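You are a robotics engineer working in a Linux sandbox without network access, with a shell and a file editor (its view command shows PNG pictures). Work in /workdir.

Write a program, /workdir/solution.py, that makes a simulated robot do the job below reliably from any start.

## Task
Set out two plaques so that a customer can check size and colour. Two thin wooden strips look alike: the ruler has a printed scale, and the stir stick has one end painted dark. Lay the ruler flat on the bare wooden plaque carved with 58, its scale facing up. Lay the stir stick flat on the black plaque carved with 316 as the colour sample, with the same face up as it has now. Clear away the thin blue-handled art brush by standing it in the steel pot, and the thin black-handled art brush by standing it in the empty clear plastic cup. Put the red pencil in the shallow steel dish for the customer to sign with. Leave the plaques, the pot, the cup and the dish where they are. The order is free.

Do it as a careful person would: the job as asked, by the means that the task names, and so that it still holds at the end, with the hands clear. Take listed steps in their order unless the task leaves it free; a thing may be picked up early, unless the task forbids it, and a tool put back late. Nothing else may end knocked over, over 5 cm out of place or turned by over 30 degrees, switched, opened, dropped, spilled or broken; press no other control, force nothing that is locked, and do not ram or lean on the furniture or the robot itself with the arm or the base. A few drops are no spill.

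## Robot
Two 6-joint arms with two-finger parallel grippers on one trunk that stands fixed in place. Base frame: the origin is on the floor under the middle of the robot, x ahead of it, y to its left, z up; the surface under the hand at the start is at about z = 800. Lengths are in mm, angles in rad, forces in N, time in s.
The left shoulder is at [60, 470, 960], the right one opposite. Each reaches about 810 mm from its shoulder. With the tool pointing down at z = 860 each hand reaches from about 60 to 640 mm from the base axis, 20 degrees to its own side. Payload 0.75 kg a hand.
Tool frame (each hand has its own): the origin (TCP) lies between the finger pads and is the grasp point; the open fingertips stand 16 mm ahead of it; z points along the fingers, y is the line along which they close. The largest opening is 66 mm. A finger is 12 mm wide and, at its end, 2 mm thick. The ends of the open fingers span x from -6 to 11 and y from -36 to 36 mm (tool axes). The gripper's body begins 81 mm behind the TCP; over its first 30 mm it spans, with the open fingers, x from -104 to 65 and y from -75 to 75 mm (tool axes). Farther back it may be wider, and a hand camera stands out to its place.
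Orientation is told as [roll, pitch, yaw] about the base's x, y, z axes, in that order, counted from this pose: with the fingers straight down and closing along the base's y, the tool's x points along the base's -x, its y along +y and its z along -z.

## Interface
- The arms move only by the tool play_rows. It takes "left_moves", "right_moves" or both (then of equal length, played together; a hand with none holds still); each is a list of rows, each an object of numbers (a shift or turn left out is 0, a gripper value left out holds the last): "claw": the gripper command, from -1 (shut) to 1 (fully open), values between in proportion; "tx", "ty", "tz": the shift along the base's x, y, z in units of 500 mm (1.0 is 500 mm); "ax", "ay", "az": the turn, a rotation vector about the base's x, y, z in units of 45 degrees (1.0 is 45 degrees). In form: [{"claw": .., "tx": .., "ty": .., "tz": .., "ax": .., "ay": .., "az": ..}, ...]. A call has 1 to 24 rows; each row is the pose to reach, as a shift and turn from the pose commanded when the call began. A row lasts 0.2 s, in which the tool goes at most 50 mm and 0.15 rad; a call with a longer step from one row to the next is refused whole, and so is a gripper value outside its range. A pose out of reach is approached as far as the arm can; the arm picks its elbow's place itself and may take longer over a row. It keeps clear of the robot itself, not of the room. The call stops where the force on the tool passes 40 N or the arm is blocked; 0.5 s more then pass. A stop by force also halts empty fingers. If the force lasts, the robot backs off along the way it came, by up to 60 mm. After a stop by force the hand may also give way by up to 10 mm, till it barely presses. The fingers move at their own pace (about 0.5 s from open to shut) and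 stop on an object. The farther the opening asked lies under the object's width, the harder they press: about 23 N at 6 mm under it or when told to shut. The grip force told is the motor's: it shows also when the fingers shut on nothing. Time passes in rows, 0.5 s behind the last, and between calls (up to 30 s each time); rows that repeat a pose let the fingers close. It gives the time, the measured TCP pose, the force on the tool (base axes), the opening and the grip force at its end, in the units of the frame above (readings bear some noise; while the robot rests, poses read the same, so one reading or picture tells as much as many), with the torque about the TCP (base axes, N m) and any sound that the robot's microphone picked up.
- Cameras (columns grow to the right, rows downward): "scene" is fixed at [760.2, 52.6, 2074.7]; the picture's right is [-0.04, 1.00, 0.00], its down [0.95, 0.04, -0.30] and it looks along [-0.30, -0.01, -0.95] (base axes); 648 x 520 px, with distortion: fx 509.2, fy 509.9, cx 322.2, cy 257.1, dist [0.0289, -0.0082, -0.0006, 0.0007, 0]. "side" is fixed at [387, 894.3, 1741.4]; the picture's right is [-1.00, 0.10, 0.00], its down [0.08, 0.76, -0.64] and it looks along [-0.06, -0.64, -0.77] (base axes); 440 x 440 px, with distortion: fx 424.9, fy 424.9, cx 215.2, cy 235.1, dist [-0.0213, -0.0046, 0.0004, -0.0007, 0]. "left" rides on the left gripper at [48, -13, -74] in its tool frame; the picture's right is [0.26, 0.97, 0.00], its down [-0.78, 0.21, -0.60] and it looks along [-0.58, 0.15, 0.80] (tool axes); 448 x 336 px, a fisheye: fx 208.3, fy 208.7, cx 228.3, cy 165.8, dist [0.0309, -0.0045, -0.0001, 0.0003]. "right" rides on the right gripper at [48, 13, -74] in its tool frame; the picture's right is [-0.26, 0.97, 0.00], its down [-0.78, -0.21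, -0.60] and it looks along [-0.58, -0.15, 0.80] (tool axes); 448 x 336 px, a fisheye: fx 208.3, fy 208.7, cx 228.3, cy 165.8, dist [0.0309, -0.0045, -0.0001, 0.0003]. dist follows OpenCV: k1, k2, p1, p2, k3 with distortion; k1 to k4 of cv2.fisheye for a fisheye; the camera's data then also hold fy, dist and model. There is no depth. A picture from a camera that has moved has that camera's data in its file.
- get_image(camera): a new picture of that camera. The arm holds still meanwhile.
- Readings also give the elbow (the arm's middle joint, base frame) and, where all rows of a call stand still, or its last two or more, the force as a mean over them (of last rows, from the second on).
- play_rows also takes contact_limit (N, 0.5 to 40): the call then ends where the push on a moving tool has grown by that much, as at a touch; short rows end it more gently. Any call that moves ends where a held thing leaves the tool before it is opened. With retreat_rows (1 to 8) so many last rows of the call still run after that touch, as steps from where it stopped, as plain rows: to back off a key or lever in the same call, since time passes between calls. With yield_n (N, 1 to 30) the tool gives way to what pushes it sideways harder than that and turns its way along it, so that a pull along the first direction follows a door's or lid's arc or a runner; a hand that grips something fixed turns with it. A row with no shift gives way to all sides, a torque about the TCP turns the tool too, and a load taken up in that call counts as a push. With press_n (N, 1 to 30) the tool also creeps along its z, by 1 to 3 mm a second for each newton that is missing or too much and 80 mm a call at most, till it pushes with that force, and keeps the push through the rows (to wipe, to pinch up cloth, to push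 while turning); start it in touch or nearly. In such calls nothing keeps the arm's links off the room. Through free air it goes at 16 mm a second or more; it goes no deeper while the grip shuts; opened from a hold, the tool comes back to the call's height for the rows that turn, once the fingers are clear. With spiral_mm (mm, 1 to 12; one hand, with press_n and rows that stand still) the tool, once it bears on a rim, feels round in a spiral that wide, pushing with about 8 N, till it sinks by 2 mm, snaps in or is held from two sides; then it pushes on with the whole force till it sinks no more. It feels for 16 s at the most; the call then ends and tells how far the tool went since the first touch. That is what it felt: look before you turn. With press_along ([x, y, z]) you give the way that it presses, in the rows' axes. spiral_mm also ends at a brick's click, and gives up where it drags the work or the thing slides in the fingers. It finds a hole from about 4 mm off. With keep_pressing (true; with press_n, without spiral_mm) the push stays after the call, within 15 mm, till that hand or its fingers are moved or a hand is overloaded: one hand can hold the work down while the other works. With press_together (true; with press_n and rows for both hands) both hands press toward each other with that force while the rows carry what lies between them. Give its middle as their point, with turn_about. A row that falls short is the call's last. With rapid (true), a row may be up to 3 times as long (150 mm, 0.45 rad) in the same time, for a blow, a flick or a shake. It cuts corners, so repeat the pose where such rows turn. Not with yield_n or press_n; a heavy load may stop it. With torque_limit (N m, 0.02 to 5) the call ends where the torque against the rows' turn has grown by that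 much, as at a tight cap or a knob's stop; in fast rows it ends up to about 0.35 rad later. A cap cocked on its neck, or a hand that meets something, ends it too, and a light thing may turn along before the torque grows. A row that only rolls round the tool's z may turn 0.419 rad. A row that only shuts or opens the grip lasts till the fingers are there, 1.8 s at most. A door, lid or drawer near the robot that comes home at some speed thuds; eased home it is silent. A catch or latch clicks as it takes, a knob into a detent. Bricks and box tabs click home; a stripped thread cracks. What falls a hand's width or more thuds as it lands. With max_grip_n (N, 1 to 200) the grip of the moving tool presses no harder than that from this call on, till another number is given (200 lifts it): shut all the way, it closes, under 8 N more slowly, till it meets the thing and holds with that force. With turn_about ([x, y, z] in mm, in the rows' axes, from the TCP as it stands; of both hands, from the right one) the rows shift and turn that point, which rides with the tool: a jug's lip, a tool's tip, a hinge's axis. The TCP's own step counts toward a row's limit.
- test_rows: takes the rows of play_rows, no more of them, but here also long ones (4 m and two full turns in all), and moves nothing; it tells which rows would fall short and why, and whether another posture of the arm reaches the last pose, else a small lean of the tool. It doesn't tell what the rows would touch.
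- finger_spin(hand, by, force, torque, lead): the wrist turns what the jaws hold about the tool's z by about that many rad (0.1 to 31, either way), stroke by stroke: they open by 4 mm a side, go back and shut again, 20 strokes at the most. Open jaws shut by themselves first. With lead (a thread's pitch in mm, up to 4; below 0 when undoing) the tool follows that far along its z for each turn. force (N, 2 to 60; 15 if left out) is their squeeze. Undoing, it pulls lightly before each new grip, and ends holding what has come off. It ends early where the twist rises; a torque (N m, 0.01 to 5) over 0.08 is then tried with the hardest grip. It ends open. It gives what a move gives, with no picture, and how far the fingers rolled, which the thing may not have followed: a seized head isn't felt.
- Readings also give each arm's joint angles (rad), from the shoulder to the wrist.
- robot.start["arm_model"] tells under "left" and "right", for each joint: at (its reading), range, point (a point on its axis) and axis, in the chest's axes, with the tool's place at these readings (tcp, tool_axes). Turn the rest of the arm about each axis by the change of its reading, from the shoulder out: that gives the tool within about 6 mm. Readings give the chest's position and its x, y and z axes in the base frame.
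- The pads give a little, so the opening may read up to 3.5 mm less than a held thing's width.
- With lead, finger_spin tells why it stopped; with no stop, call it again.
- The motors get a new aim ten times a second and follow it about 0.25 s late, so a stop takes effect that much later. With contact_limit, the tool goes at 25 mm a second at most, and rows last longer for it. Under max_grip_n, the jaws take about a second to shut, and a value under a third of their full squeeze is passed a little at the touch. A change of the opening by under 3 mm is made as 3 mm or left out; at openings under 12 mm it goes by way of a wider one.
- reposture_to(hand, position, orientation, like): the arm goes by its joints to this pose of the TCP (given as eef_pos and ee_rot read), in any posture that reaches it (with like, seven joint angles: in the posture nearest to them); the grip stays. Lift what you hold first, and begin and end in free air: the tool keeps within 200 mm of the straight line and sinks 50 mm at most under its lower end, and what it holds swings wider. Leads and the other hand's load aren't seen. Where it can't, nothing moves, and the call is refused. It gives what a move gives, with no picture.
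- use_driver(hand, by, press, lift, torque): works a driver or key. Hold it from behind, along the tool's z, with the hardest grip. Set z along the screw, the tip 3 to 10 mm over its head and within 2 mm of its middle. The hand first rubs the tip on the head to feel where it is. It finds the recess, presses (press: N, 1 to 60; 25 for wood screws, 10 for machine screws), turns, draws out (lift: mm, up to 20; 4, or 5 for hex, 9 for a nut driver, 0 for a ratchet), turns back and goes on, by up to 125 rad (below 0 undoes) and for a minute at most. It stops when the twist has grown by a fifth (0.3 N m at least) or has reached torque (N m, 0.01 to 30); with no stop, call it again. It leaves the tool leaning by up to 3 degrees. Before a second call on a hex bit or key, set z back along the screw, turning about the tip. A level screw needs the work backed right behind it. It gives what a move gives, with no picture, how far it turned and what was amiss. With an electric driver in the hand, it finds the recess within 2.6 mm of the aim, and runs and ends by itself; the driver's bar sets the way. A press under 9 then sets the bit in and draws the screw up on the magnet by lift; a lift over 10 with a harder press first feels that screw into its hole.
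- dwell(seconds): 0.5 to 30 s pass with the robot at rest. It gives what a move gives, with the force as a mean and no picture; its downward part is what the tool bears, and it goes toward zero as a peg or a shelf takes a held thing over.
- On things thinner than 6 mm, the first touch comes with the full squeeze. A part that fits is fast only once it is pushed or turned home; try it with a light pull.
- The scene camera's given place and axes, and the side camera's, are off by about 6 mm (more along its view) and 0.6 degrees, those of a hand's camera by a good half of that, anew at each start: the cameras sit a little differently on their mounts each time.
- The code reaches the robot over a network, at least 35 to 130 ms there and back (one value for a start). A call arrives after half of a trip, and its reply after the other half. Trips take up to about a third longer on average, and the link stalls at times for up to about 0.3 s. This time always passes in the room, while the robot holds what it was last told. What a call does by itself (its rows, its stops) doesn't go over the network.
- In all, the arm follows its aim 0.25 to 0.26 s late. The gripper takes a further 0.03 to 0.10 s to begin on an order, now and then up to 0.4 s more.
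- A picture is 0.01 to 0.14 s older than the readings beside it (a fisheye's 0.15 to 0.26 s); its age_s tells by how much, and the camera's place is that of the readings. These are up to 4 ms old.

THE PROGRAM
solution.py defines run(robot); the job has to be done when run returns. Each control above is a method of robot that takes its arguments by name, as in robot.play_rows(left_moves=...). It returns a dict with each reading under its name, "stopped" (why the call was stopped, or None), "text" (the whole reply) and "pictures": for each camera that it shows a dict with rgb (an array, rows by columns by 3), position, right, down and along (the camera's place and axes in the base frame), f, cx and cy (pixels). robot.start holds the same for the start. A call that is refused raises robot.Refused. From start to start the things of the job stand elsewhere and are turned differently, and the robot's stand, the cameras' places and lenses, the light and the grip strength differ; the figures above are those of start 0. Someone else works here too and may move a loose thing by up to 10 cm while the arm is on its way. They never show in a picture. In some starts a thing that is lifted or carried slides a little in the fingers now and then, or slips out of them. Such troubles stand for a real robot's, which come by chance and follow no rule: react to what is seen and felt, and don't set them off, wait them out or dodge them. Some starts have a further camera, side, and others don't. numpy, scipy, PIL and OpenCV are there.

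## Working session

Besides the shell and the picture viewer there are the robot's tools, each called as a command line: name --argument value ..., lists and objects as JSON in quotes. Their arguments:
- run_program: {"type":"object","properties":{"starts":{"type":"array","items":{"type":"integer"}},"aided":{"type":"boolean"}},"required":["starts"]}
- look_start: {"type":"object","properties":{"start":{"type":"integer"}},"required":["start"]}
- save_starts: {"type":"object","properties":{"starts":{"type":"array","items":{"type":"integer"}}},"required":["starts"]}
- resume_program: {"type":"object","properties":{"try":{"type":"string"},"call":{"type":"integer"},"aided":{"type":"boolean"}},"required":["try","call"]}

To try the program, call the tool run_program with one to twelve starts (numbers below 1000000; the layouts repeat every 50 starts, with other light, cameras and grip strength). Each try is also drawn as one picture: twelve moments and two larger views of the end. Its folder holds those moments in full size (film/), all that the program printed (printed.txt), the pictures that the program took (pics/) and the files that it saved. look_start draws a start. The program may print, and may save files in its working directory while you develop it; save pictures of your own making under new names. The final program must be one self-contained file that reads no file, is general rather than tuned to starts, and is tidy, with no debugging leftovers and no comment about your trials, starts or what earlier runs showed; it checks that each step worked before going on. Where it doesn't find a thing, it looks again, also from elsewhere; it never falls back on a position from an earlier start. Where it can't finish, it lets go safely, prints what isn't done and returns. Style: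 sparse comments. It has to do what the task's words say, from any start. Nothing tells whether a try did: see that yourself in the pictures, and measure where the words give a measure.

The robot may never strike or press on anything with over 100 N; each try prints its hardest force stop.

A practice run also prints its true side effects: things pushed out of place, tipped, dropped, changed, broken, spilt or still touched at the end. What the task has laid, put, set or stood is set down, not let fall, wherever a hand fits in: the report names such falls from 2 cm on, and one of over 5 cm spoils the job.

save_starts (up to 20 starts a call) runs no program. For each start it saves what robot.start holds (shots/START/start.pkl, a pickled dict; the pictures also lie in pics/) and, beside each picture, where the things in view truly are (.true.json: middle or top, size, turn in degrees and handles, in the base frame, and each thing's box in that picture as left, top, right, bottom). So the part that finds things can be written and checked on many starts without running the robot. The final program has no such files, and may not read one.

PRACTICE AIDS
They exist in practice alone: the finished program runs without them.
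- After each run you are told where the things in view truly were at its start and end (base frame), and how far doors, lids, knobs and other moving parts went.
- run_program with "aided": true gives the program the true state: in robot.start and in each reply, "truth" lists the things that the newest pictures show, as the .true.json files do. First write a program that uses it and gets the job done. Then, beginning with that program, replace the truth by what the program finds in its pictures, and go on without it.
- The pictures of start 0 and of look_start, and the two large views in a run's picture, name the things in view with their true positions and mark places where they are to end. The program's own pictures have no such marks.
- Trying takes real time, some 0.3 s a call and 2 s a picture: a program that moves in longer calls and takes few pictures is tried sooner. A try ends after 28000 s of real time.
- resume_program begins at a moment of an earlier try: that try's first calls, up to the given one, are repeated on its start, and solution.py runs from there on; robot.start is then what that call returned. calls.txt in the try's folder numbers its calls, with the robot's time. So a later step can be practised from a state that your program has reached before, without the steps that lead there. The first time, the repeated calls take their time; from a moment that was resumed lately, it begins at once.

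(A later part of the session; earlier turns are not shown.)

```bash
cd /workdir; cat src/b_things.py; cat src/c_search.py
```

```text
# ---------------------------------------------------------------- the things and their outlines

# Colour mixes in which a thing is darker than the table.
WARM, COLD, RED, GREY = np.array([[-0.6, 0, 1], [1, 0, -0.4], [-0.2, 1, 0], [0.25, 0.25, 0.25]])
FLAT = Pose(TABLE * UP, np.eye(3))


class Edges:
    """Points on an outline, with its direction, the way out of the thing and the mix that shows it.

    An edge is a SIDE or an END against the table, a MARK within the thing, FAINT or against ANY ground.
    """

    FIELDS = ("point", "along", "out", "mix", "kind")
    SIDE, END, MARK, FAINT, ANY = range(5)

    def __init__(self, point, along, out, mix, kind=SIDE):
        count = len(point)
        self.point, self.along, self.out, self.mix = (np.broadcast_to(v, (count, 3)) for v in (point, along, out, mix))
        self.kind = np.broadcast_to(kind, count).copy()

    def __getitem__(self, chosen):
        return Edges(*(getattr(self, field)[chosen] for field in self.FIELDS))

    @staticmethod
    def join(parts):
        return Edges(*(np.concatenate([getattr(part, field) for part in parts]) for field in Edges.FIELDS))


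class Thing:
    """Its x is its long axis and its origin is at its foot; seat is its height and tilt where it lies."""

    height = 0
    faint = False

    def __init__(self, name):
        self.name = name
        self.pose = None
        self.seat = FLAT
        self.settled = False
        self.overturned = False

    def seems_overturned(self, view, sees, tool):
        return False


class Slab(Thing):
    def __init__(self, name, length, width, height, jagged=0):
        super().__init__(name)
        self.length, self.width, self.height, self.jagged = length, width, height, jagged

    def edges(self, view):
        eye, x, y = view.pose.p, self.pose.R[:, 0], self.pose.R[:, 1]
        sides = [(x, y, self.length - 2 * self.jagged, self.width, Edges.SIDE)]
        if not self.jagged:
            sides.append((y, x, self.width, self.length, Edges.END))
        parts = []
        for (along, across, length, width, kind), sign in itertools.product(sides, (-1, 1)):
            middle = self.pose.p + sign * across * width / 2
            if (eye - middle) @ across * sign < 0:
                middle = middle + self.height * self.pose.R[:, 2]
            spots = np.linspace(5 - length / 2, length / 2 - 5, int(length / 6))
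            parts.append(Edges(middle + np.outer(spots, along), along, sign * across, WARM, kind))
        return Edges.join(parts)

    def distance(self, points):
        half = np.array([self.length, self.width, self.height]) / 2
        beyond = np.abs(self.pose.local(points) - half * UP) - half
        return norm(np.maximum(beyond, 0)) + np.minimum(beyond.max(-1), 0)

    def crossing(self, eye, rays):
        eye, rays = self.pose.local(eye), rays @ self.pose.R
        reach = (np.linspace(0, self.height, 3) - eye[2]) / np.minimum(rays[:, 2:], -0.01)
        spots = np.abs(eye[:2] + reach[..., None] * rays[:, None, :2])
        return np.where((spots < np.array([self.length, self.width]) / 2 + 1.5).all(-1), reach, np.inf).min(1)

    def balls(self):
        x, y = combinations(np.linspace(-0.5, 0.5, 21) * (self.length - 4), np.array([-0.5, 0.5]) * (self.width - 4))
        return vectors(x, y, self.height / 2), np.full(len(x), self.height / 2)

    def holds(self, thing):
        return self.spans(self.pose.local(thing.pose.place(thing.balls()[0])))

    def spans(self, points):
        return (np.abs(points[..., :2]) < [self.length / 2 - 8, self.width / 2 - 2]).all((-1, -2))

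    def resting_poses(self, thing):
        """The ways, in its own frame, in which a strip can lie wholly on this plaque."""
        x, y, yaw = combinations(np.arange(-40, 41, 10), np.arange(-48, 49, 4), np.radians(np.arange(-16, 17, 2)))
        poses = Pose(vectors(x, y, self.height), rot_z(yaw))
        return poses[self.spans(poses.place(thing.balls()[0]))]


class Ruler(Slab):
    def seems_overturned(self, view, sees, tool):
        """Whether a close view shows no print, which unlike the wood's grain changes along the strip."""
        end, side = self.length / 2 - 6, self.width / 2 - 4
        x, y = np.meshgrid(np.arange(-end, end, 0.5), np.arange(-side, side, 0.5))
        points = self.pose.place(vectors(x, y, self.height))
        away = norm(points - view.pose.p)
        visible = sees(points.reshape(-1, 3)).reshape(x.shape)
        near = ndimage.binary_erosion(visible & (away < away.min() + 25), np.ones((1, 21)))
        shade = np.log(view.colours(view.project(points))[..., 0] + 10)
        detail = ndimage.gaussian_filter(shade, (2, 1.5)) - ndimage.gaussian_filter(shade, (2, 6))
        return detail[near].std() < 0.013 if near.sum() > 1000 else self.overturned


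class Stick(Slab):
    """Its painted end lies toward +x. The faces differ only in the dark flecks along their edges."""

    PAINT_BEGINS = 65
    first_face = 0

    def face(self, pose, view, sees, tool):
        """1 if the left edge is flecked like the right one, -1 if it is clean, 0 if the view doesn't tell."""
        spots = np.arange(5 - self.length / 2, self.length / 2 - 5, 0.5)
        side, inset, x = np.meshgrid((-1, 1), np.linspace(-3, 3, 25), spots, indexing="ij")
        points = pose.place(vectors(x, side * (self.width / 2 - inset), self.height))
        colours = ndimage.gaussian_filter1d(view.colours(view.project(points)), 6, axis=2)
        shade, painted = colours.mean(-1) + 1, colours[:, -1].mean(0) @ [1, 0, -1] < 16
        dips = (ndimage.grey_closing(shade, (1, 1, 41)) - shade) / shade[:, -1:]
        flecks = np.maximum(dips[:, 9:18].max(1) - dips[:, [1, -2]].max(1), 0)
        edges = points[:, 12]
        visible, away = sees(edges[0]) & sees(edges[1]), norm(edges.mean(0) - view.pose.p)
        in_shadow = np.abs(spots - pose.local(tool.place(FINGERTIP))[0]) < 14
        usable = ndimage.binary_erosion(visible & (away < away.min() + 70), np.ones(9))
        usable &= (spots < self.PAINT_BEGINS - 9) & ~in_shadow
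        if usable.sum() < 75 or np.mean((painted == (spots > self.PAINT_BEGINS))[visible]) < 0.85:
            return 0
        right, left = flecks[:, usable].std(1)
        return 1 if left > max(0.85 * right, 0.03) else -1 if right > max(1.7 * left, 0.02) else 0

    def seems_overturned(self, view, sees, tool):
        end_for_end = self.pose @ Pose([0, 0, 0], rot_z(np.pi))
        face = self.face(self.pose, view, sees, tool) or self.face(end_for_end, view, sees, tool)
        self.first_face = self.first_face or face
        return face != self.first_face if face else self.overturned


class Rod(Thing):
    """profile: (place, radius) pairs; plain: spans of even colour; rings: (place, way out) where one ends."""

    def __init__(self, name, profile, plain, rings):
        super().__init__(name)
        self.spots, self.radii = np.array(profile, float).T
        self.plain, self.rings = plain, rings
        self.length = self.spots[-1] - self.spots[0]
        self.width = self.height = 2 * self.radii.max()

    def radius(self, spot):
        return np.interp(spot, self.spots, self.radii)

    def axis(self, spots):
        return self.pose.place(np.outer(spots, [1, 0, 0]) + UP * self.height / 2)

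    def edges(self, view):
        eye, x, parts = view.pose.p, self.pose.R[:, 0], []
        for start, end, mix in self.plain:
            spots = np.linspace(start, end, max(7, int((end - start) / 6)))
            middle = self.axis(spots)
            across = unit(np.cross(x, middle - eye))
            blur = 1.3 * norm(middle - eye) / view.focal[0]
            radius = (self.radius(spots) ** 4 + blur ** 4) ** 0.25
            for out in (across, -across):
                parts.append(Edges(middle + out * radius[:, None], x, out, mix))
        for spot, sign, mix in self.rings:
            middle = self.axis([spot])[0]
            across = unit(np.cross(x, middle - eye))
            points = middle + (np.outer([-0.35, 0, 0.35], across) + 0.85 * np.cross(x, across)) * self.radius(spot)
            parts.append(Edges(points, across * 0.2, sign * x, mix, Edges.END if spot == self.spots[0] else Edges.MARK))
        return Edges.join(parts)

    def distance(self, points):
        local = self.pose.local(points) - UP * self.height / 2
        spot = np.clip(local[..., 0], self.spots[0], self.spots[-1])
        local[..., 0] -= spot
        return norm(local) - self.radius(spot)

    def crossing(self, eye, rays):
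        spots = np.arange(self.spots[0], self.spots[-1], 3.0)
        return first_hit(eye, rays, self.axis(spots), self.radius(spots) + 2)

    def balls(self):
        spots = np.linspace(self.spots[0], self.spots[-1], 21)
        return vectors(spots, 0, self.height / 2), self.radius(spots)


class Vessel(Thing):
    def __init__(self, name, foot, rim, height, clear=False):
        super().__init__(name)
        self.foot, self.rim, self.height, self.faint = foot, rim, height, clear
        self.length = self.width = 2 * rim

    def edges(self, view):
        parts, kind = [], Edges.FAINT if self.faint else Edges.SIDE
        for radius, height in [(self.rim, self.height)] + [(self.foot, 0)] * self.faint:
            angles = np.linspace(0, 2 * np.pi, int(radius * 1.1), endpoint=False)
            out = np.column_stack([np.cos(angles), np.sin(angles), 0 * angles])
            ring = Edges(self.pose.p + radius * out + height * UP, np.cross(UP, out), out, GREY, kind)
            parts.append(ring[unit(view.pose.p - ring.point)[:, 2] > 0.35])
        return Edges.join(parts)

    def distance(self, points):
        local = np.asarray(points) - self.pose.p
        beside = vectors(norm(local[..., :2]) - self.foot, local[..., 2])
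        wall = np.array([self.rim - self.foot, self.height])
        return norm(beside - np.clip(beside @ wall / (wall @ wall), 0, 1)[..., None] * wall)

    def crossing(self, eye, rays):
        shares = np.linspace(0, 1, 12)
        reach = (TABLE + self.height * shares - eye[2]) / np.minimum(rays[:, 2:], -0.01)
        radial = norm(eye[:2] + reach[..., None] * rays[:, None, :2] - self.pose.p[:2])
        inside = radial < self.foot + (self.rim - self.foot) * shares + 1.5
        return np.where(inside & (reach > 0), reach, np.inf).min(1)

    def holds(self, thing):
        return norm(thing.pose.place(thing.balls()[0])[:, :2] - self.pose.p[:2]).min() < self.foot - 5

    def resting_poses(self, thing):
        """The ways, in its own frame, in which a rod can lean on this vessel's rim."""
        heading, skew, inset = combinations(np.radians(np.arange(0, 360, 2)), np.linspace(-0.6, 0.6, 9), (3, 14, 28))
        foot = rot_z(heading + skew)[..., 0] * (inset - self.foot)[:, None] + 4 * UP
        way = unit(rot_z(heading) @ np.array([self.rim - 4, 0, self.height + 3]) - foot)
        R = rot_z(np.arctan2(way[:, 1], way[:, 0])) @ rot_y(-np.arcsin(way[:, 2]))
        return Pose(foot + R @ np.array([thing.length / 2, 0, -thing.height / 2]), R)


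class Border(Thing):
    """An edge of the table, which lies on its +y side."""

    length = 0

    def edges(self, view):
        spots = np.arange(-self.length / 2, self.length / 2, 9.0)
        edges = Edges(self.pose.place(np.outer(spots, [1, 0, 0])), self.pose.R[:, 0], self.pose.R[:, 1], GREY)
        return edges[np.full(len(spots), self.pose.local(view.pose.p)[1] > 0)]

    def crossing(self, eye, rays):
        reach = (TABLE - eye[2]) / np.minimum(rays[:, 2], -0.01)
        return np.where(self.pose.local(eye + reach[:, None] * rays)[:, 1] < 1.5, reach, np.inf)


def make_things():
    brush = [(-112, 1.1), (-82, 2.2), (-42, 3.2), (-2, 4.0), (23, 4.4), (38, 4.2), (51, 3.3),
             (82.5, 2.8), (90, 3.6), (100, 2.6), (112, 0.9)]
    pencil = [(-88.5, 3.5), (72.5, 3.5), (88.5, 0.6)]

    def art_brush(name, mix):
        return Rod(name, brush, [(-104, 48, mix), (86, 106, WARM)], [(-112, -1, mix), (51, 1, mix), (82.5, -1, WARM)])

    things = [
        Ruler("ruler", 312, 34, 3), Stick("stir stick", 300, 27, 4),
        Slab("bare plaque", 399, 130, 19, jagged=32), Slab("black plaque", 399, 130, 19, jagged=32),
        art_brush("blue brush", COLD), art_brush("black brush", GREY),
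        Rod("pencil", pencil, [(-58, 70, WARM)], [(-64, -1, RED), (72.5, 1, RED)]),
        Vessel("pot", 40, 40, 105), Vessel("cup", 35, 46.5, 85, clear=True), Vessel("dish", 64, 74.5, 41),
        Border("near edge"), Border("side edge")]
    return {thing.name: thing for thing in things}


def finger_edges(opening):
    """The outline of both fingertips as the hand's camera sees it, in the tool frame."""
    shape = np.array([[15, 15.55, -15], [8.6, 2.75, 16], [8.3, 0.2, 16.3], [-1.16, 0.2, 16.3], [-13.9, 3.6, -20]])
    parts = []
    for sign in (-1, 1):
        corners = (shape + [0, opening / 2, 0]) * [1, sign, 1]
        for start, end, count, out in ((0, 1, 8, [1, sign, 0.5]), (2, 3, 4, [0, -sign, 0]), (3, 4, 8, [0, -sign, 0])):
            a, b = corners[start], corners[end]
            points = a + np.outer(np.linspace(0.15, 0.85, count), b - a)
            parts.append(Edges(points, unit(b - a), unit(np.array(out, float)), GREY))
    return Edges.join(parts)


def finger_mask(view, tool, opening):
    """Pixels that the fingers may cover."""
    mask = np.zeros(view.rgb.shape[:2], np.uint8)
    for sign in (-1, 1):
        hull = np.array([[8.6, 0, 16.3], [-1.2, 0, 16.3], [8.6, 3, 16], [15, 16, -15], [21, 28, -32], [27, 45, -45],
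                         [24, 60, -70], [-14, 3, -20], [-26, 5, -55], [-30, 5, -80], [20, 0, -50], [0, 50, -90]])
        pixels = view.project(tool.place((hull + [0, opening / 2, 0]) * [1, sign, 1]))
        cv2.fillConvexPoly(mask, cv2.convexHull(pixels.round().astype(np.int32)), 1)
    return cv2.dilate(mask, np.ones((9, 9), np.uint8)) > 0


# ---------------------------------------------------------------- finding the things from above

WARP = cv2.INTER_LINEAR | cv2.WARP_INVERSE_MAP


class TopView:
    """The table as seen straight from above, in colours relative to its own white."""

    CELL = 2.5
    XS, YS = np.arange(150, 880, CELL), np.arange(-800, 780, CELL)
    GRID = np.stack(np.meshgrid(XS, YS, indexing="ij"), -1)

    def __init__(self, view):
        self.view = view
        rgb, self.seen = self.level(TABLE + 3)
        self.white = self.fit_white(rgb)
        self.rgb = np.where(self.seen[..., None], rgb / self.white, 0.5).astype(np.float32)
        red, green, blue = np.moveaxis(self.rgb, -1, 0)
        self.bare = (self.rgb.min(-1) > 0.72) & (np.ptp(self.rgb, axis=-1) < 0.1)

    def points(self, height):
        return np.dstack([self.GRID, np.full(self.GRID.shape[:2], height)])

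    def level(self, height):
        pixels = self.view.project(self.points(height))
        return self.view.colours(pixels), self.view.shows(pixels, 1)

    def fit_white(self, rgb):
        x, y = np.moveaxis((self.GRID - self.GRID.mean((0, 1))) / 700, -1, 0)
        terms = np.stack([1 + 0 * x, x, y, x * x, x * y, y * y], -1)
        few, colours = terms[::4, ::4][self.seen[::4, ::4]], rgb[::4, ::4][self.seen[::4, ::4]]
        white = np.median(colours[colours.min(1) >= np.percentile(colours.min(1), 65)], 0)
        for tolerance in (0.2, 0.1, 0.06):
            table = (np.abs(colours / white - 1) < tolerance).all(1)
            factors = np.linalg.lstsq(few[table], colours[table], rcond=None)[0]
            white = few @ factors
        return np.maximum(terms @ factors, 20)

    def cell(self, points):
        index = np.round((np.asarray(points)[..., :2] - self.GRID[0, 0]) / self.CELL).astype(int)
        return tuple(np.moveaxis(np.clip(index, 0, np.array(self.seen.shape) - 1), -1, 0))

    def room(self, thing):
        """How far it is from each cell to anything but bare table and that thing."""
        own = thing.distance(self.points(TABLE)) < 10
        return ndimage.distance_transform_edt(ndimage.binary_closing(self.bare | own, np.ones((4, 4)))) * self.CELL

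    def border(self, axis):
        """The line where the table begins along x (0) or y (1): its middle, direction and length."""
        table = np.moveaxis(ndimage.binary_opening(self.bare, np.ones((9, 9))), axis, 0)
        grid, seen = np.moveaxis(self.GRID, axis, 0), np.moveaxis(self.seen, axis, 0)
        first, lines = table.argmax(0), np.arange(table.shape[1])
        real = (first > 2) & seen[np.maximum(first - 3, 0), lines]
        points = grid[first, lines][real]
        if len(points) < 60:
            return None
        best = np.zeros(len(points), bool)
        for a, b in np.random.default_rng(0).choice(len(points), (60, 2)):
            way = unit(points[b] - points[a])
            near = np.abs((points - points[a]) @ [-way[1], way[0]]) < 4
            if abs(way[1 - axis]) > 0.9 and near.sum() > best.sum():
                best = near
        if best.sum() < 60:
            return None
        way = np.linalg.svd(points[best] - points[best].mean(0), full_matrices=False)[2][0]
        way *= np.sign(-way[1] if axis == 0 else way[0])
        reach = np.percentile((points[best] - points[best].mean(0)) @ way, [2, 98])
        middle = points[best].mean(0) + way * reach.mean()
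        return np.r_[middle, np.arctan2(way[1], way[0])], np.ptp(reach)

    def long_things(self, things, shown):
        """The best (score, x, y, yaw) for plaques, strips and rods; cells that are not shown count as bare."""
        far = 0.4 * ramp(self.GRID[..., 0], 730, 790)
        layers = np.dstack([1 + shown[..., None] * (self.rgb - 1), far]).astype(np.float32)
        rows, columns = self.seen.shape
        best = {thing.name: (-np.inf,) for thing in things}
        eye = self.view.pose.p
        for degrees in np.arange(0, 180, 3.0) if things else ():
            c, s = np.cos(np.radians(degrees)), np.sin(np.radians(degrees))
            size = np.array([abs(c) * rows + abs(s) * columns, abs(s) * rows + abs(c) * columns]).astype(int)
            back = np.array([[s, c, 0], [c, -s, 0]])
            back[:, 2] = np.array([columns, rows]) / 2 - back[:, :2] @ size / 2
            turned = cv2.warpAffine(layers, back, tuple(size.tolist()), flags=WARP, borderValue=(0.5,) * 4)
            *colours, out_of_reach = cv2.split(turned)
            patterns = Patterns(colours, self.CELL)
            for thing in things:
                for half_turns, score in enumerate(patterns.scores(thing.name)):
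                    _, top, _, spot = cv2.minMaxLoc(score - out_of_reach)
                    yaw = np.radians(degrees + 180 * half_turns)
                    if thing.pose and thing.name == "stir stick":
                        top += 0.04 * np.cos(yaw - thing.pose.yaw)
                    if top > best[thing.name][0]:
                        place = self.GRID[0, 0] + (back @ np.r_[spot, 1])[::-1] * self.CELL
                        place += (eye[:2] - place) * (0.7 * thing.height - 3) / (eye[2] - TABLE)
                        best[thing.name] = (top, *place, yaw)
        return best

    def vessel(self, vessel, shown):
        """The best (score, x, y, yaw) for a round thing, from its rim and the shade inside it."""
        rgb = (self.level(TABLE + vessel.height)[0] / self.white).astype(np.float32)
        grey = cv2.GaussianBlur(rgb.mean(-1), (0, 0), 0.8)
        slope = [cv2.Sobel(grey, cv2.CV_32F, *order, scale=1 / 8) for order in ((0, 1), (1, 0))]
        full = 0.012 if vessel.faint else 0.05
        votes, angles = np.zeros_like(grey), np.linspace(0, 2 * np.pi, 48, endpoint=False)
        for c, s in zip(np.cos(angles).tolist(), np.sin(angles).tolist()):
            outward, around = slope[0] * c + slope[1] * s, np.abs(slope[1] * c - slope[0] * s)
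            vote = ramp((np.abs(outward) if vessel.faint else outward) - 1.5 * around, 0, full)
            votes += shift(vote, s * vessel.rim / self.CELL, c * vessel.rim / self.CELL) / len(angles)
        size = int(1.8 * vessel.rim / self.CELL) | 1
        disc = cv2.getStructuringElement(cv2.MORPH_ELLIPSE, (size, size)).astype(np.float32)

        def inside(image):
            return cv2.filter2D(image, -1, disc / disc.sum())

        shade = inside(grey)
        if vessel.faint:
            spread = np.sqrt(np.maximum(inside(grey ** 2) - shade ** 2, 0))
            fits = ramp(shade, 0.6, 0.72) * ramp(shade, 1.0, 0.96) * ramp(spread, 0.17, 0.11)
        else:
            fits = ramp(shade, 0.95, 0.8) * ramp(shade, 0.12, 0.2)
        _, top, _, (column, row) = cv2.minMaxLoc(votes * fits * shown * ramp(inside(np.ptp(rgb, axis=-1)), 0.16, 0.1))
        return top, self.XS[row], self.YS[column], 0.0


def shift(image, right, down):
    """The image as read so many pixels to the right and down."""
    matrix = np.array([[1, 0, right], [0, 1, down]], float)
    return cv2.warpAffine(image, matrix, image.shape[1::-1], flags=WARP, borderMode=cv2.BORDER_REPLICATE)


class Patterns:
    """How well each long thing matches a top view, lying along its rows."""

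    def __init__(self, colours, cell):
        self.cell = cell
        self.red, self.green, self.blue = colours

    def wood(self):
        return ramp((self.red - self.blue) / (self.red + 0.1), 0.07, 0.17) * ramp(self.red, 0.35, 0.55)

    def dark(self):
        return ramp(self.red, 0.7, 0.45)

    def dark_line(self):
        return self.line(1 - self.green, 0.27)

    def warm_line(self):
        return self.tinted_line(self.red - self.blue, 0.11)

    def blue_line(self):
        return self.tinted_line(self.blue - self.red, 0.07)

    def box(self, image, start, end, width=0, aside=0):
        size = round(abs(end - start) / self.cell) | 1, round(width / self.cell) | 1
        mean = image if size == (1, 1) else cv2.blur(image, size, borderType=cv2.BORDER_CONSTANT)
        return np.roll(mean, (-round(aside / self.cell), -round((start + end) / 2 / self.cell)), (0, 1))

    def band(self, image, width, flank):
        return self.box(image, 0, 0, width) - (self.box(image, 0, 0, 0, flank) + self.box(image, 0, 0, 0, -flank)) / 2

    def line(self, image, full):
        flanks = np.maximum(self.box(image, 0, 0, 0, 8), self.box(image, 0, 0, 0, -8))
        return ramp(cv2.dilate(image, np.ones((2, 1))) - flanks, 0.2 * full, full)

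    def tinted_line(self, tint, full):
        """Where the camera smears colours, such a line shows only as a dark one within a patch of its tint."""
        return np.maximum(self.line(tint, full), self.dark_line * ramp(tint, 0.3 * full, 0.75 * full))

    def both_ways(self, *parts):
        return [sum(share * self.box(image, way * start, way * end) for image, start, end, share in parts)
                for way in (1, -1)]

    def scores(self, name):
        """One map, or one for each way round if the ends are unlike."""
        box = self.box
        if name == "ruler":
            beyond = np.maximum(self.wood, self.dark)
            ends = box(beyond, 160, 180, 27) + box(beyond, -180, -160, 27)
            return [box(self.band(self.wood, 27, 25), -156, 156) - 0.15 * ends]
        if name == "stir stick":
            bare, painted = self.band(self.wood, 20, 21), self.band(self.dark, 20, 21)
            return self.both_ways((bare, -150, 62, 0.6), (painted, 68, 150, 0.4))
        if name == "bare plaque":
            ends = box(self.wood, 183, 225, 120) + box(self.wood, -225, -183, 120)
            return [box(self.band(self.wood, 120, 73), -183, 183) - 0.15 * ends]
        if name == "black plaque":
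            solid = np.maximum(self.dark, self.wood)
            ends = np.minimum(box(self.dark, 125, 183, 120), box(self.dark, -183, -125, 120))
            digits = ramp(box(self.wood, -100, 100, 100), 0.05, 0.2)
            return [(box(self.band(solid, 120, 73), -183, 183) + ends + digits) / 3]
        tip = cv2.dilate(self.warm_line, np.ones((3, 1)))
        if name == "pencil":
            body = self.tinted_line(self.red - self.green, 0.09)
            return self.both_ways((tip, -87, -80, 0.06), (body, -64, 72, 0.88), (tip, 73, 83, 0.06))
        handle = self.blue_line
        if name == "black brush":
            handle = self.dark_line * (1 - self.blue_line) * (1 - self.warm_line)
        return self.both_ways((handle, -105, 51, 0.75), (tip, 84, 106, 0.25))
```

```bash
cd /workdir; cat src/a_geometry.py | sed -n 1,140p; cat dev/trace.py; cat dev/flipexp.py; cat dev/build.py; cat dev/resume.py; ls runs/058_start5027 runs/058_start5034; cat runs/058_start5034/printed.txt
```

```text
"""Lays the ruler and the stir stick on their plaques, stands the brushes and puts the pencil in the dish.

The scene camera finds the things. The hand cameras follow their edges, which also tells where the
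hands truly are, and every grasp and release is steered by that. Lengths in mm, angles in rad.
"""
import collections
import contextlib
import copy
import dataclasses
import functools
import itertools

import cv2
import numpy as np
from scipy import ndimage, optimize
from scipy.spatial.transform import Rotation

TABLE = 800.0
UP = np.array([0.0, 0.0, 1.0])
DOWN = np.diag([-1.0, 1.0, -1.0])
SIDE = {"left": -1, "right": 1}


# ---------------------------------------------------------------- geometry

def rot(vector):
    return Rotation.from_rotvec(vector).as_matrix()


def turn_of(matrix):
    return Rotation.from_matrix(np.array(matrix)).as_rotvec()


def rot_about(axis, angle):
    i, j = (axis + 1) % 3, (axis + 2) % 3
    R = np.zeros(np.shape(angle) + (3, 3))
    R[..., axis, axis] = 1
    R[..., i, i] = R[..., j, j] = np.cos(angle)
    R[..., j, i], R[..., i, j] = np.sin(angle), -np.sin(angle)
    return R


rot_x, rot_y, rot_z = (functools.partial(rot_about, axis) for axis in range(3))


def norm(vector):
    return np.linalg.norm(vector, axis=-1)


def unit(vector):
    return vector / np.maximum(norm(vector), 1e-9)[..., None]


def dots(a, b):
    return (a * b).sum(-1)


def ramp(value, low, high):
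    return np.clip((value - float(low)) / float(high - low), 0, 1)


def vectors(*parts):
    return np.stack(np.broadcast_arrays(*parts), -1).astype(float)


def combinations(*choices):
    return np.array(list(itertools.product(*choices)), float).T


class Pose:
    """A place and three axes, the columns of R; or an array of such poses."""

    def __init__(self, p, R):
        self.p = np.asarray(p, float)
        self.R = np.broadcast_to(R, self.p.shape + (3,))

    def __getitem__(self, index):
        return Pose(self.p[index], self.R[index])

    def __matmul__(self, inner):
        return Pose(self.p + dots(self.R, inner.p[..., None, :]), self.R @ inner.R)

    @property
    def yaw(self):
        return np.arctan2(self.R[..., 1, 0], self.R[..., 0, 0])

    def inverse(self):
        back = np.swapaxes(self.R, -1, -2)
        return Pose(-dots(back, self.p[..., None, :]), back)

    def place(self, points):
        return np.asarray(points) @ np.swapaxes(self.R, -1, -2) + (self.p if self.p.ndim == 1 else self.p[..., None, :])

    def local(self, points):
        return (np.asarray(points) - self.p) @ self.R

    def shifted(self, shift):
        return Pose(self.p + shift, self.R)

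    def twisted(self, twist):
        return Pose(self.p + twist[:3], rot(twist[3:]) @ self.R)

    def twist_to(self, end):
        return np.r_[end.p - self.p, turn_of(end.R @ self.R.T)]


class View:
    """A picture with its lens and the camera's pose."""

    def __init__(self, picture):
        self.rgb = picture["rgb"].astype(np.float32)
        self.pose = Pose(picture["position"], Rotation.from_matrix(
            np.column_stack([picture["right"], picture["down"], picture["along"]])).as_matrix())
        self.focal = np.array([picture["f"], picture.get("fy", picture["f"])])
        self.middle = np.array([picture["cx"], picture["cy"]])
        self.dist = np.r_[picture.get("dist", []), np.zeros(5)]
        self.fisheye = picture.get("model") == "fisheye"

    def at(self, pose):
        view = copy.copy(self)
        view.pose = pose
        return view

    def project(self, points):
        x, y, z = np.moveaxis(self.pose.local(points), -1, 0)
        k = self.dist
        if self.fisheye:
            r = np.maximum(np.hypot(x, y), 1e-9)
            angle = np.minimum(np.arctan2(r, z), 1.7)
            scale = angle * np.polyval([k[3], k[2], k[1], k[0], 1], angle ** 2) / r
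            u, v = x * scale, y * scale
        else:
            a, b = (np.clip(c / np.maximum(z, 1), -1.5, 1.5) for c in (x, y))
            r2 = a * a + b * b
            scale = np.polyval([k[4], k[1], k[0], 1], r2)
            u = a * scale + 2 * k[2] * a * b + k[3] * (r2 + 2 * a * a)
            v = b * scale + k[2] * (r2 + 2 * b * b) + 2 * k[3] * a * b
        return np.stack([u, v], -1) * self.focal + self.middle

    def shows(self, pixels, margin=4):


# ======== development tracing
import pickle, time, traceback
np.set_printoptions(linewidth=250, suppress=True, precision=1)
_LOG, _CALLS, _STATE = [], [], {}
_TN = {'pot': 'brush pot', 'cup': 'mixing cup', 'dish': 'steel parts dish', 'blue brush': 'art brush', 'black brush': 'art brush'}
def _log(*a): _LOG.append(f"[{len(_CALLS)}] " + ' '.join(map(str, a)))
class _Proxy:
    def __init__(s, r): s._r = r; s.start = r.start; s.Refused = r.Refused
    def __getattr__(s, n):
        def f(**k):
            r = getattr(s._r, n)(**k); _CALLS.append((n, k, r)); _STATE['r'] = r
            if n == 'play_rows':
                _STATE['move'] = r
                for l in r['text'].split('\n'):
                    if 'reach' in l or not l.startswith(('clock', 'left', 'right', 'chest', 'truth', 'taken', 'stops so far')) and l.strip(): _log('TEXT', l[:300])
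                if 'press_n' in k:
                    h = 'left' if 'left_moves' in k else 'right'; _log(' press', r[h + '_eef_pos'], r[h + '_force'], r[h + '_opening'], r['clock'])
            return r
        return f
def _truth(t):
    T = [x for x in _STATE.get('r', {}).get('truth', []) if x['name'] == _TN.get(t.name, t.name)]
    return min(T, key=lambda x: norm(np.array(x['centre']) - t.pose.p), default=None)
def _wrap(cls, name, after=None, before=None):
    old = getattr(cls, name)
    def new(s, *a, **k):
        if before: before(s, *a, **k)
        r = old(s, *a, **k)
        if after: after(s, r, *a, **k)
        return r
    setattr(cls, name, new)
def _b_look(w, cam, v, *a, **k): _STATE['tool'] = {h: w.tool(h) for h in SIDE}
def _a_look(w, r, cam, v, *a, **k):
    o = ''
    for h in SIDE:
        if h == cam:
            d = _STATE['tool'][h].twist_to(w.tool(h)); o += f" d{h[0]} {d[:3]}{np.degrees(d[3:])}"
        t = w.held[h]
        if t and h == cam:
            g = w.x[w.at[h, 'grip']]; o += f" grip {g[:3]}{np.degrees(g[3:])}"; x = _truth(t)
            if x: o += f" est-true {t.pose.place([0, 0, t.height / 2]) - x['centre']} tilt {np.degrees(np.arcsin(t.pose.R[2, 0])):.0f}/{x['tilt']} yaw {np.degrees(np.arctan2(t.pose.R[1, 0], t.pose.R[0, 0])):.0f}/{x['yaw']}"
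    _log('look', cam, ' '.join(f"{(n if isinstance(n, str) else 'e').replace(' ', '')[:7]}:{x.found:.0f}/{x.expected:.0f}" for n, x in sorted(r.items(), key=lambda i: i[0] if isinstance(i[0], str) else i[0][0] + 'e') if x.expected and n[1] != 'sides'), o)
    if 'search' in _STATE and r:
        s, (off, firm) = _STATE['search']; im = cv2.resize(v.rgb.astype(np.uint8), None, fx=2, fy=2, interpolation=cv2.INTER_CUBIC)
        for u, a in zip(s.pixels, firm * (np.abs(off) < 1.6 * s.noise)): cv2.circle(im, tuple(((u + .5) * 2 - .5).round().astype(int).tolist()), 1, (0, 255, 0) if a > .3 else (255, 0, 0), -1)
        _STATE.setdefault('ims', {})[len(_CALLS)] = cv2.imencode('.jpg', im[..., ::-1])[1]
_wrap(World, 'look', _a_look, _b_look)
_wrap(World, 'align', lambda w, r, h, v: _log('ALIGN', h, h in w.aligned, w.x[w.at[h, 'mount']][:3]))
_wrap(EdgeSearch, 'nearest_edges', lambda s, r, *a: _STATE.update(search=(s, r)))
def _a_follow(a, r, poses, *x, **k):
    d = poses[-1].twist_to(a.tool); m = _STATE['move']
    _log(' move', a.hand[0], 'P' if k.get('push') else '', poses[-1].p.round(), 'err', d[:3], np.degrees(d[3:]), 'F', m[a.hand + '_force'], 'o', a.opening, 't', m['clock'])
_wrap(Arm, 'follow', _a_follow)
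_wrap(Arm, 'touch', lambda a, r, p: _log(' touched', p.twist_to(a.tool)[:3]))
_wrap(Arm, 'set_opening', lambda a, r, o, *x, **k: _log(' jaws', o, '->', a.opening, _STATE['move'][a.hand + '_grip_force'], a.tool.p, _STATE['move']['text'][-90:].replace('\n', ' ') if 'ound' in _STATE['move']['text'] else ''))
def _show(p):
    g = p.grasp
    return f"{p.thing.name}>{p.target.name} {p.hand} cost {p.cost:.0f} spot {g.place(FINGERTIP)[0]:.0f} pitch {np.degrees(np.arcsin(g.R[0, 2])):.0f} lean {g.R[1, 2]:.2f} flip {int(g.R[0, 0] > 0)} goal {p.goal and p.goal.p} {p.means}"
_wrap(Job, 'pick', before=lambda j, p, *a: _log('PICK', _show(p)))
_wrap(Job, 'deliver', before=lambda j, p: _log('DELIVER', _show(p)))
_wrap(Job, 'drag', before=lambda j, p: _log('DRAG', _show(p), p.entry))
_wrap(Ruler, 'seems_overturned', lambda t, r, *a: _log('RULER OVERTURNED', r))
_wrap(Stick, 'face', lambda t, r, *a: _log('FLECKED', r, 'true tilt', (_truth(t) or {}).get('tilt')))
_wrap(TopView, 'long_things', lambda t, r, *a: r and _log('FOUND', {k: np.round(v, 2).tolist() for k, v in r.items()}))
_wrap(TopView, 'vessel', lambda t, r, v, *a: _log('FOUND', v.name, np.round(r, 2).tolist()))
_wrap(View, 'changes', lambda v, r, e, p: p.shape[1] < 100 and _STATE.setdefault('shares', []).append(f"{r.mean(-1).max():.2f}"))
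_wrap(World, 'seat', lambda w, r, t, p: _log('SEAT', t.name, r.p[2].round(1), np.degrees(turn_of(r.R))))
def _a_survey(j, r, *a, **k):
    o = []
    for t in j.things.values():
        x = t.pose and _truth(t)
        if x: o.append(f"{t.name[:7]}{'*' * t.settled} {(t.pose.p[:2] - x['centre'][:2]).round()}")
        elif not t.pose: o.append(t.name + ' LOST')
    _log('SURVEY', ' '.join(o), 'shares', *_STATE.pop('shares', []))
_wrap(Job, 'survey', _a_survey)
_init = Setback.__init__
def _sb(s, *a): _init(s, *a); _log('SETBACK', *a)
Setback.__init__ = _sb
_run = run
def run(robot):
    t0 = time.process_time()
    try:
        _run(_Proxy(robot))
    except Exception:
        _log(traceback.format_exc()); print(traceback.format_exc())
    finally:
        _log('cpu', time.process_time() - t0)
        open('log.txt', 'w').write('\n'.join(_LOG) + '\n')
        pickle.dump((robot.start, _CALLS, _STATE.get('ims')), open('calls.pkl', 'wb'))


# ======== development tracing
import pickle, time, traceback
np.set_printoptions(linewidth=250, suppress=True, precision=1)
_LOG, _CALLS, _STATE = [], [], {}
_TN = {'pot': 'brush pot', 'cup': 'mixing cup', 'dish': 'steel parts dish', 'blue brush': 'art brush', 'black brush': 'art brush'}
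def _log(*a): _LOG.append(f"[{len(_CALLS)}] " + ' '.join(map(str, a)))
class _Proxy:
    def __init__(s, r): s._r = r; s.start = r.start; s.Refused = r.Refused
    def __getattr__(s, n):
        def f(**k):
            r = getattr(s._r, n)(**k); _CALLS.append((n, k, r)); _STATE['r'] = r
            if n == 'play_rows':
                _STATE['move'] = r
                for l in r['text'].split('\n'):
                    if 'reach' in l or not l.startswith(('clock', 'left', 'right', 'chest', 'truth', 'taken', 'stops so far')) and l.strip(): _log('TEXT', l[:300])
                if 'press_n' in k:
                    h = 'left' if 'left_moves' in k else 'right'; _log(' press', r[h + '_eef_pos'], r[h + '_force'], r[h + '_opening'], r['clock'])
            return r
        return f
def _truth(t):
    T = [x for x in _STATE.get('r', {}).get('truth', []) if x['name'] == _TN.get(t.name, t.name)]
    return min(T, key=lambda x: norm(np.array(x['centre']) - t.pose.p), default=None)
def _wrap(cls, name, after=None, before=None):
    old = getattr(cls, name)
    def new(s, *a, **k):
        if before: before(s, *a, **k)
        r = old(s, *a, **k)
        if after: after(s, r, *a, **k)
        return r
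    setattr(cls, name, new)
def _b_look(w, cam, v, *a, **k): _STATE['tool'] = {h: w.tool(h) for h in SIDE}
def _a_look(w, r, cam, v, *a, **k):
    o = ''
    for h in SIDE:
        if h == cam:
            d = _STATE['tool'][h].twist_to(w.tool(h)); o += f" d{h[0]} {d[:3]}{np.degrees(d[3:])}"
        t = w.held[h]
        if t and h == cam:
            g = w.x[w.at[h, 'grip']]; o += f" grip {g[:3]}{np.degrees(g[3:])}"; x = _truth(t)
            if x: o += f" est-true {t.pose.place([0, 0, t.height / 2]) - x['centre']} tilt {np.degrees(np.arcsin(t.pose.R[2, 0])):.0f}/{x['tilt']} yaw {np.degrees(np.arctan2(t.pose.R[1, 0], t.pose.R[0, 0])):.0f}/{x['yaw']}"
    _log('look', cam, ' '.join(f"{(n if isinstance(n, str) else 'e').replace(' ', '')[:7]}:{x.found:.0f}/{x.expected:.0f}" for n, x in sorted(r.items(), key=lambda i: i[0] if isinstance(i[0], str) else i[0][0] + 'e') if x.expected and n[1] != 'sides'), o)
    if 'search' in _STATE and r:
        s, (off, firm) = _STATE['search']; im = cv2.resize(v.rgb.astype(np.uint8), None, fx=2, fy=2, interpolation=cv2.INTER_CUBIC)
        for u, a in zip(s.pixels, firm * (np.abs(off) < 1.6 * s.noise)): cv2.circle(im, tuple(((u + .5) * 2 - .5).round().astype(int).tolist()), 1, (0, 255, 0) if a > .3 else (255, 0, 0), -1)
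        _STATE.setdefault('ims', {})[len(_CALLS)] = cv2.imencode('.jpg', im[..., ::-1])[1]
_wrap(World, 'look', _a_look, _b_look)
_wrap(World, 'align', lambda w, r, h, v: _log('ALIGN', h, h in w.aligned, w.x[w.at[h, 'mount']][:3]))
_wrap(EdgeSearch, 'nearest_edges', lambda s, r, *a: _STATE.update(search=(s, r)))
def _a_follow(a, r, poses, *x, **k):
    d = poses[-1].twist_to(a.tool); m = _STATE['move']
    _log(' move', a.hand[0], 'P' if k.get('push') else '', poses[-1].p.round(), 'err', d[:3], np.degrees(d[3:]), 'F', m[a.hand + '_force'], 'o', a.opening, 't', m['clock'])
_wrap(Arm, 'follow', _a_follow)
_wrap(Arm, 'touch', lambda a, r, p: _log(' touched', p.twist_to(a.tool)[:3]))
_wrap(Arm, 'set_opening', lambda a, r, o, *x, **k: _log(' jaws', o, '->', a.opening, _STATE['move'][a.hand + '_grip_force'], a.tool.p, _STATE['move']['text'][-90:].replace('\n', ' ') if 'ound' in _STATE['move']['text'] else ''))
def _show(p):
    g = p.grasp
    return f"{p.thing.name}>{p.target.name} {p.hand} cost {p.cost:.0f} spot {g.place(FINGERTIP)[0]:.0f} pitch {np.degrees(np.arcsin(g.R[0, 2])):.0f} lean {g.R[1, 2]:.2f} flip {int(g.R[0, 0] > 0)} goal {p.goal and p.goal.p} {p.means}"
_wrap(Job, 'pick', before=lambda j, p, *a: _log('PICK', _show(p)))
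_wrap(Job, 'deliver', before=lambda j, p: _log('DELIVER', _show(p)))
_wrap(Job, 'drag', before=lambda j, p: _log('DRAG', _show(p), p.entry))
_wrap(Ruler, 'seems_overturned', lambda t, r, *a: _log('RULER OVERTURNED', r))
_wrap(Stick, 'face', lambda t, r, *a: _log('FLECKED', r, 'true tilt', (_truth(t) or {}).get('tilt')))
_wrap(TopView, 'long_things', lambda t, r, *a: r and _log('FOUND', {k: np.round(v, 2).tolist() for k, v in r.items()}))
_wrap(TopView, 'vessel', lambda t, r, v, *a: _log('FOUND', v.name, np.round(r, 2).tolist()))
_wrap(View, 'changes', lambda v, r, e, p: p.shape[1] < 100 and _STATE.setdefault('shares', []).append(f"{r.mean(-1).max():.2f}"))
_wrap(World, 'seat', lambda w, r, t, p: _log('SEAT', t.name, r.p[2].round(1), np.degrees(turn_of(r.R))))
def _a_survey(j, r, *a, **k):
    o = []
    for t in j.things.values():
        x = t.pose and _truth(t)
        if x: o.append(f"{t.name[:7]}{'*' * t.settled} {(t.pose.p[:2] - x['centre'][:2]).round()}")
        elif not t.pose: o.append(t.name + ' LOST')
    _log('SURVEY', ' '.join(o), 'shares', *_STATE.pop('shares', []))
_wrap(Job, 'survey', _a_survey)
_init = Setback.__init__
def _sb(s, *a): _init(s, *a); _log('SETBACK', *a)
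Setback.__init__ = _sb
_run = run
def run(robot):
    t0 = time.process_time()
    try:
        _run(_Proxy(robot))
    except Exception:
        _log(traceback.format_exc()); print(traceback.format_exc())
    finally:
        _log('cpu', time.process_time() - t0)
        open('log.txt', 'w').write('\n'.join(_LOG) + '\n')
        pickle.dump((robot.start, _CALLS, _STATE.get('ims')), open('calls.pkl', 'wb'))

# experiment: the whole job, but after the stick's first close view it is turned over once, unknown to the job
_cf, _turn = Job.check_face, Job.turn_over
def _check(j, hand, t, view):
    if t.name == 'stir stick' and _STATE.get('phase') == 'turning':
        return
    _cf(j, hand, t, view)
    if t.name == 'stir stick' and 'phase' not in _STATE:
        _STATE['phase'] = 'turning'; t.overturned = True
        raise Setback('EXPERIMENT turn it')
def _turned(j, plan):
    try:
        _turn(j, plan)
    finally:
        if plan.thing.name == 'stir stick' and _STATE.get('phase') == 'turning':
            _STATE['phase'] = 'done'; plan.thing.overturned = False; _log('EXPERIMENT over')
Job.check_face, Job.turn_over = _check, _turned
import glob,sys
def text(upto='z',extra=None):
    s=''.join(open(f).read() for f in sorted(glob.glob('/workdir/src/*.py')) if f.split('/')[-1][0]<=upto)
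    return s+(open(extra).read() if extra else '')
if __name__=='__main__':
    s=text('z',sys.argv[1] if len(sys.argv)>1 else None).rstrip()+'\n'
    open('/workdir/solution.py','w').write(s); open('/workdir/dev/sol.py','w').write(text())


# ======== development tracing
import pickle, time, traceback
np.set_printoptions(linewidth=250, suppress=True, precision=1)
_LOG, _CALLS, _STATE = [], [], {}
_TN = {'pot': 'brush pot', 'cup': 'mixing cup', 'dish': 'steel parts dish', 'blue brush': 'art brush', 'black brush': 'art brush'}
def _log(*a): _LOG.append(f"[{len(_CALLS)}] " + ' '.join(map(str, a)))
class _Proxy:
    def __init__(s, r): s._r = r; s.start = r.start; s.Refused = r.Refused
    def __getattr__(s, n):
        def f(**k):
            r = getattr(s._r, n)(**k); _CALLS.append((n, k, r)); _STATE['r'] = r
            if n == 'play_rows':
                _STATE['move'] = r
                for l in r['text'].split('\n'):
                    if 'reach' in l or not l.startswith(('clock', 'left', 'right', 'chest', 'truth', 'taken', 'stops so far')) and l.strip(): _log('TEXT', l[:300])
                if 'press_n' in k:
                    h = 'left' if 'left_moves' in k else 'right'; _log(' press', r[h + '_eef_pos'], r[h + '_force'], r[h + '_opening'], r['clock'])
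            return r
        return f
def _truth(t):
    T = [x for x in _STATE.get('r', {}).get('truth', []) if x['name'] == _TN.get(t.name, t.name)]
    return min(T, key=lambda x: norm(np.array(x['centre']) - t.pose.p), default=None)
def _wrap(cls, name, after=None, before=None):
    old = getattr(cls, name)
    def new(s, *a, **k):
        if before: before(s, *a, **k)
        r = old(s, *a, **k)
        if after: after(s, r, *a, **k)
        return r
    setattr(cls, name, new)
def _b_look(w, cam, v, *a, **k): _STATE['tool'] = {h: w.tool(h) for h in SIDE}
def _a_look(w, r, cam, v, *a, **k):
    o = ''
    for h in SIDE:
        if h == cam:
            d = _STATE['tool'][h].twist_to(w.tool(h)); o += f" d{h[0]} {d[:3]}{np.degrees(d[3:])}"
        t = w.held[h]
        if t and h == cam:
            g = w.x[w.at[h, 'grip']]; o += f" grip {g[:3]}{np.degrees(g[3:])}"; x = _truth(t)
            if x: o += f" est-true {t.pose.place([0, 0, t.height / 2]) - x['centre']} tilt {np.degrees(np.arcsin(t.pose.R[2, 0])):.0f}/{x['tilt']} yaw {np.degrees(np.arctan2(t.pose.R[1, 0], t.pose.R[0, 0])):.0f}/{x['yaw']}"
    _log('look', cam, ' '.join(f"{(n if isinstance(n, str) else 'e').replace(' ', '')[:7]}:{x.found:.0f}/{x.expected:.0f}" for n, x in sorted(r.items(), key=lambda i: i[0] if isinstance(i[0], str) else i[0][0] + 'e') if x.expected and n[1] != 'sides'), o)
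    if 'search' in _STATE and r:
        s, (off, firm) = _STATE['search']; im = cv2.resize(v.rgb.astype(np.uint8), None, fx=2, fy=2, interpolation=cv2.INTER_CUBIC)
        for u, a in zip(s.pixels, firm * (np.abs(off) < 1.6 * s.noise)): cv2.circle(im, tuple(((u + .5) * 2 - .5).round().astype(int).tolist()), 1, (0, 255, 0) if a > .3 else (255, 0, 0), -1)
        _STATE.setdefault('ims', {})[len(_CALLS)] = cv2.imencode('.jpg', im[..., ::-1])[1]
_wrap(World, 'look', _a_look, _b_look)
_wrap(World, 'align', lambda w, r, h, v: _log('ALIGN', h, h in w.aligned, w.x[w.at[h, 'mount']][:3]))
_wrap(EdgeSearch, 'nearest_edges', lambda s, r, *a: _STATE.update(search=(s, r)))
def _a_follow(a, r, poses, *x, **k):
    d = poses[-1].twist_to(a.tool); m = _STATE['move']
    _log(' move', a.hand[0], 'P' if k.get('push') else '', poses[-1].p.round(), 'err', d[:3], np.degrees(d[3:]), 'F', m[a.hand + '_force'], 'o', a.opening, 't', m['clock'])
_wrap(Arm, 'follow', _a_follow)
_wrap(Arm, 'touch', lambda a, r, p: _log(' touched', p.twist_to(a.tool)[:3]))
_wrap(Arm, 'set_opening', lambda a, r, o, *x, **k: _log(' jaws', o, '->', a.opening, _STATE['move'][a.hand + '_grip_force'], a.tool.p, _STATE['move']['text'][-90:].replace('\n', ' ') if 'ound' in _STATE['move']['text'] else ''))
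def _show(p):
    g = p.grasp
    return f"{p.thing.name}>{p.target.name} {p.hand} cost {p.cost:.0f} spot {g.place(FINGERTIP)[0]:.0f} pitch {np.degrees(np.arcsin(g.R[0, 2])):.0f} lean {g.R[1, 2]:.2f} flip {int(g.R[0, 0] > 0)} goal {p.goal and p.goal.p} {p.means}"
_wrap(Job, 'pick', before=lambda j, p, *a: _log('PICK', _show(p)))
_wrap(Job, 'deliver', before=lambda j, p: _log('DELIVER', _show(p)))
_wrap(Job, 'drag', before=lambda j, p: _log('DRAG', _show(p), p.entry))
_wrap(Slab, 'shows_print', lambda t, r, *a: _log('PRINT', r))
_wrap(TopView, 'long_things', lambda t, r, *a: r and _log('FOUND', {k: np.round(v, 2).tolist() for k, v in r.items()}))
_wrap(TopView, 'vessel', lambda t, r, v, *a: _log('FOUND', v.name, np.round(r, 2).tolist()))
_wrap(View, 'changes', lambda v, r, e, p: p.shape[1] < 100 and _STATE.setdefault('shares', []).append(f"{r.mean(-1).max():.2f}"))
_wrap(World, 'seat', lambda w, r, t, p: _log('SEAT', t.name, r.p[2].round(1), np.degrees(turn_of(r.R))))
def _a_survey(j, r, *a, **k):
    o = []
    for t in j.things.values():
        x = t.pose and _truth(t)
        if x: o.append(f"{t.name[:7]}{'*' * t.settled} {(t.pose.p[:2] - x['centre'][:2]).round()}")
        elif not t.pose: o.append(t.name + ' LOST')
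    _log('SURVEY', ' '.join(o), 'shares', *_STATE.pop('shares', []))
_wrap(Job, 'survey', _a_survey)
_init = Setback.__init__
def _sb(s, *a): _init(s, *a); _log('SETBACK', *a)
Setback.__init__ = _sb
_run = run
def run(robot):
    t0 = time.process_time()
    try:
        _run(_Proxy(robot))
    except Exception:
        _log(traceback.format_exc()); print(traceback.format_exc())
    finally:
        _log('cpu', time.process_time() - t0)
        open('log.txt', 'w').write('\n'.join(_LOG) + '\n')
        pickle.dump((robot.start, _CALLS, _STATE.get('ims')), open('calls.pkl', 'wb'))
_run2 = run
def run(robot):
    pics = dict(robot.start.get('pictures') or {})
    for h in SIDE:
        if h not in pics: pics[h] = robot.get_image(camera=h)['pictures'][h]
    class Q:
        Refused = robot.Refused
        start = {**robot.start, **robot.dwell(seconds=0.5), 'pictures': pics}
        def __getattr__(s, n): return getattr(robot, n)
    job_targets = dict(TARGETS)
    for k in list(TARGETS):
        if k != 'stir stick': del TARGETS[k]
    _run2(Q())
runs/058_start5027:
calls.txt
film
film.png
pics
printed.txt
solution.py

runs/058_start5034:
calls.txt
film
film.png
pics
printed.txt
solution.py
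Trying again: the ruler slipped out of the fingers.
Trying again: the ruler slipped out of the fingers.
```

```bash
cd /workdir; cat runs/058_start5034/calls.txt | cut -c1-170 | sed -n 1,75p; ls runs/058_start5034/pics | head -60
```

```text
1 3.1 s play_rows
2 6.2 s play_rows
3 6.2 s get_image
4 14.7 s play_rows
5 15.5 s play_rows
6 15.5 s get_image
7 17.2 s play_rows
8 17.2 s get_image
9 19.4 s play_rows
10 20.6 s play_rows
11 21.6 s play_rows
12 21.7 s get_image
13 23.1 s play_rows
14 24.4 s play_rows
15 25.8 s play_rows
16 27.9 s play_rows
17 27.9 s get_image
18 30.3 s play_rows
19 33.1 s play_rows
20 38.6 s play_rows
21 39.4 s play_rows
22 39.5 s get_image
23 45.9 s play_rows
24 46.7 s play_rows
25 46.8 s get_image
26 48.9 s play_rows
27 50.1 s play_rows
28 50.2 s get_image
29 51.6 s play_rows
30 53.0 s play_rows
31 54.4 s play_rows
32 56.4 s play_rows
33 56.5 s get_image
34 61.0 s play_rows
35 63.8 s play_rows
36 69.3 s play_rows
37 70.3 s play_rows
38 70.4 s get_image
39 77.1 s play_rows
40 78.1 s play_rows
41 78.2 s get_image
42 80.6 s play_rows
43 81.8 s play_rows
44 81.9 s get_image
45 83.5 s play_rows
46 84.8 s play_rows
47 88.2 s play_rows
48 90.0 s play_rows
49 90.1 s get_image
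50 91.8 s play_rows
51 91.9 s get_image
52 92.3 s get_image
53 93.8 s play_rows
54 94.8 s play_rows
55 96.0 s play_rows
56 98.4 s play_rows
57 103.9 s play_rows
58 104.9 s play_rows
59 105.0 s get_image
60 111.8 s play_rows
61 112.6 s play_rows
62 112.7 s get_image
63 114.4 s play_rows
64 114.5 s get_image
65 116.6 s play_rows
66 117.8 s play_rows
67 117.9 s get_image
68 119.3 s play_rows
69 120.7 s play_rows
70 122.1 s play_rows
71 124.1 s play_rows
72 124.2 s get_image
73 126.7 s play_rows
74 126.8 s get_image
75 127.1 s get_image
000_left.json
000_left.png
000_right.json
000_right.png
000_scene.json
000_scene.png
000_side.json
000_side.png
004_scene.json
004_scene.png
008_right.json
008_right.png
010_right.json
010_right.png
015_right.json
015_right.png
021_right.json
021_right.png
028_scene.json
028_scene.png
032_right.json
032_right.png
035_right.json
035_right.png
041_right.json
041_right.png
048_scene.json
048_scene.png
052_right.json
052_right.png
055_right.json
055_right.png
062_right.json
062_right.png
064_right.json
064_right.png
065_scene.json
065_scene.png
074_scene.json
074_scene.png
078_left.json
078_left.png
080_left.json
080_left.png
084_left.json
084_left.png
090_left.json
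090_left.png
092_left.json
092_left.png
093_scene.json
093_scene.png
101_scene.json
101_scene.png
103_left.json
103_left.png
107_left.json
107_left.png
112_left.json
112_left.png
```

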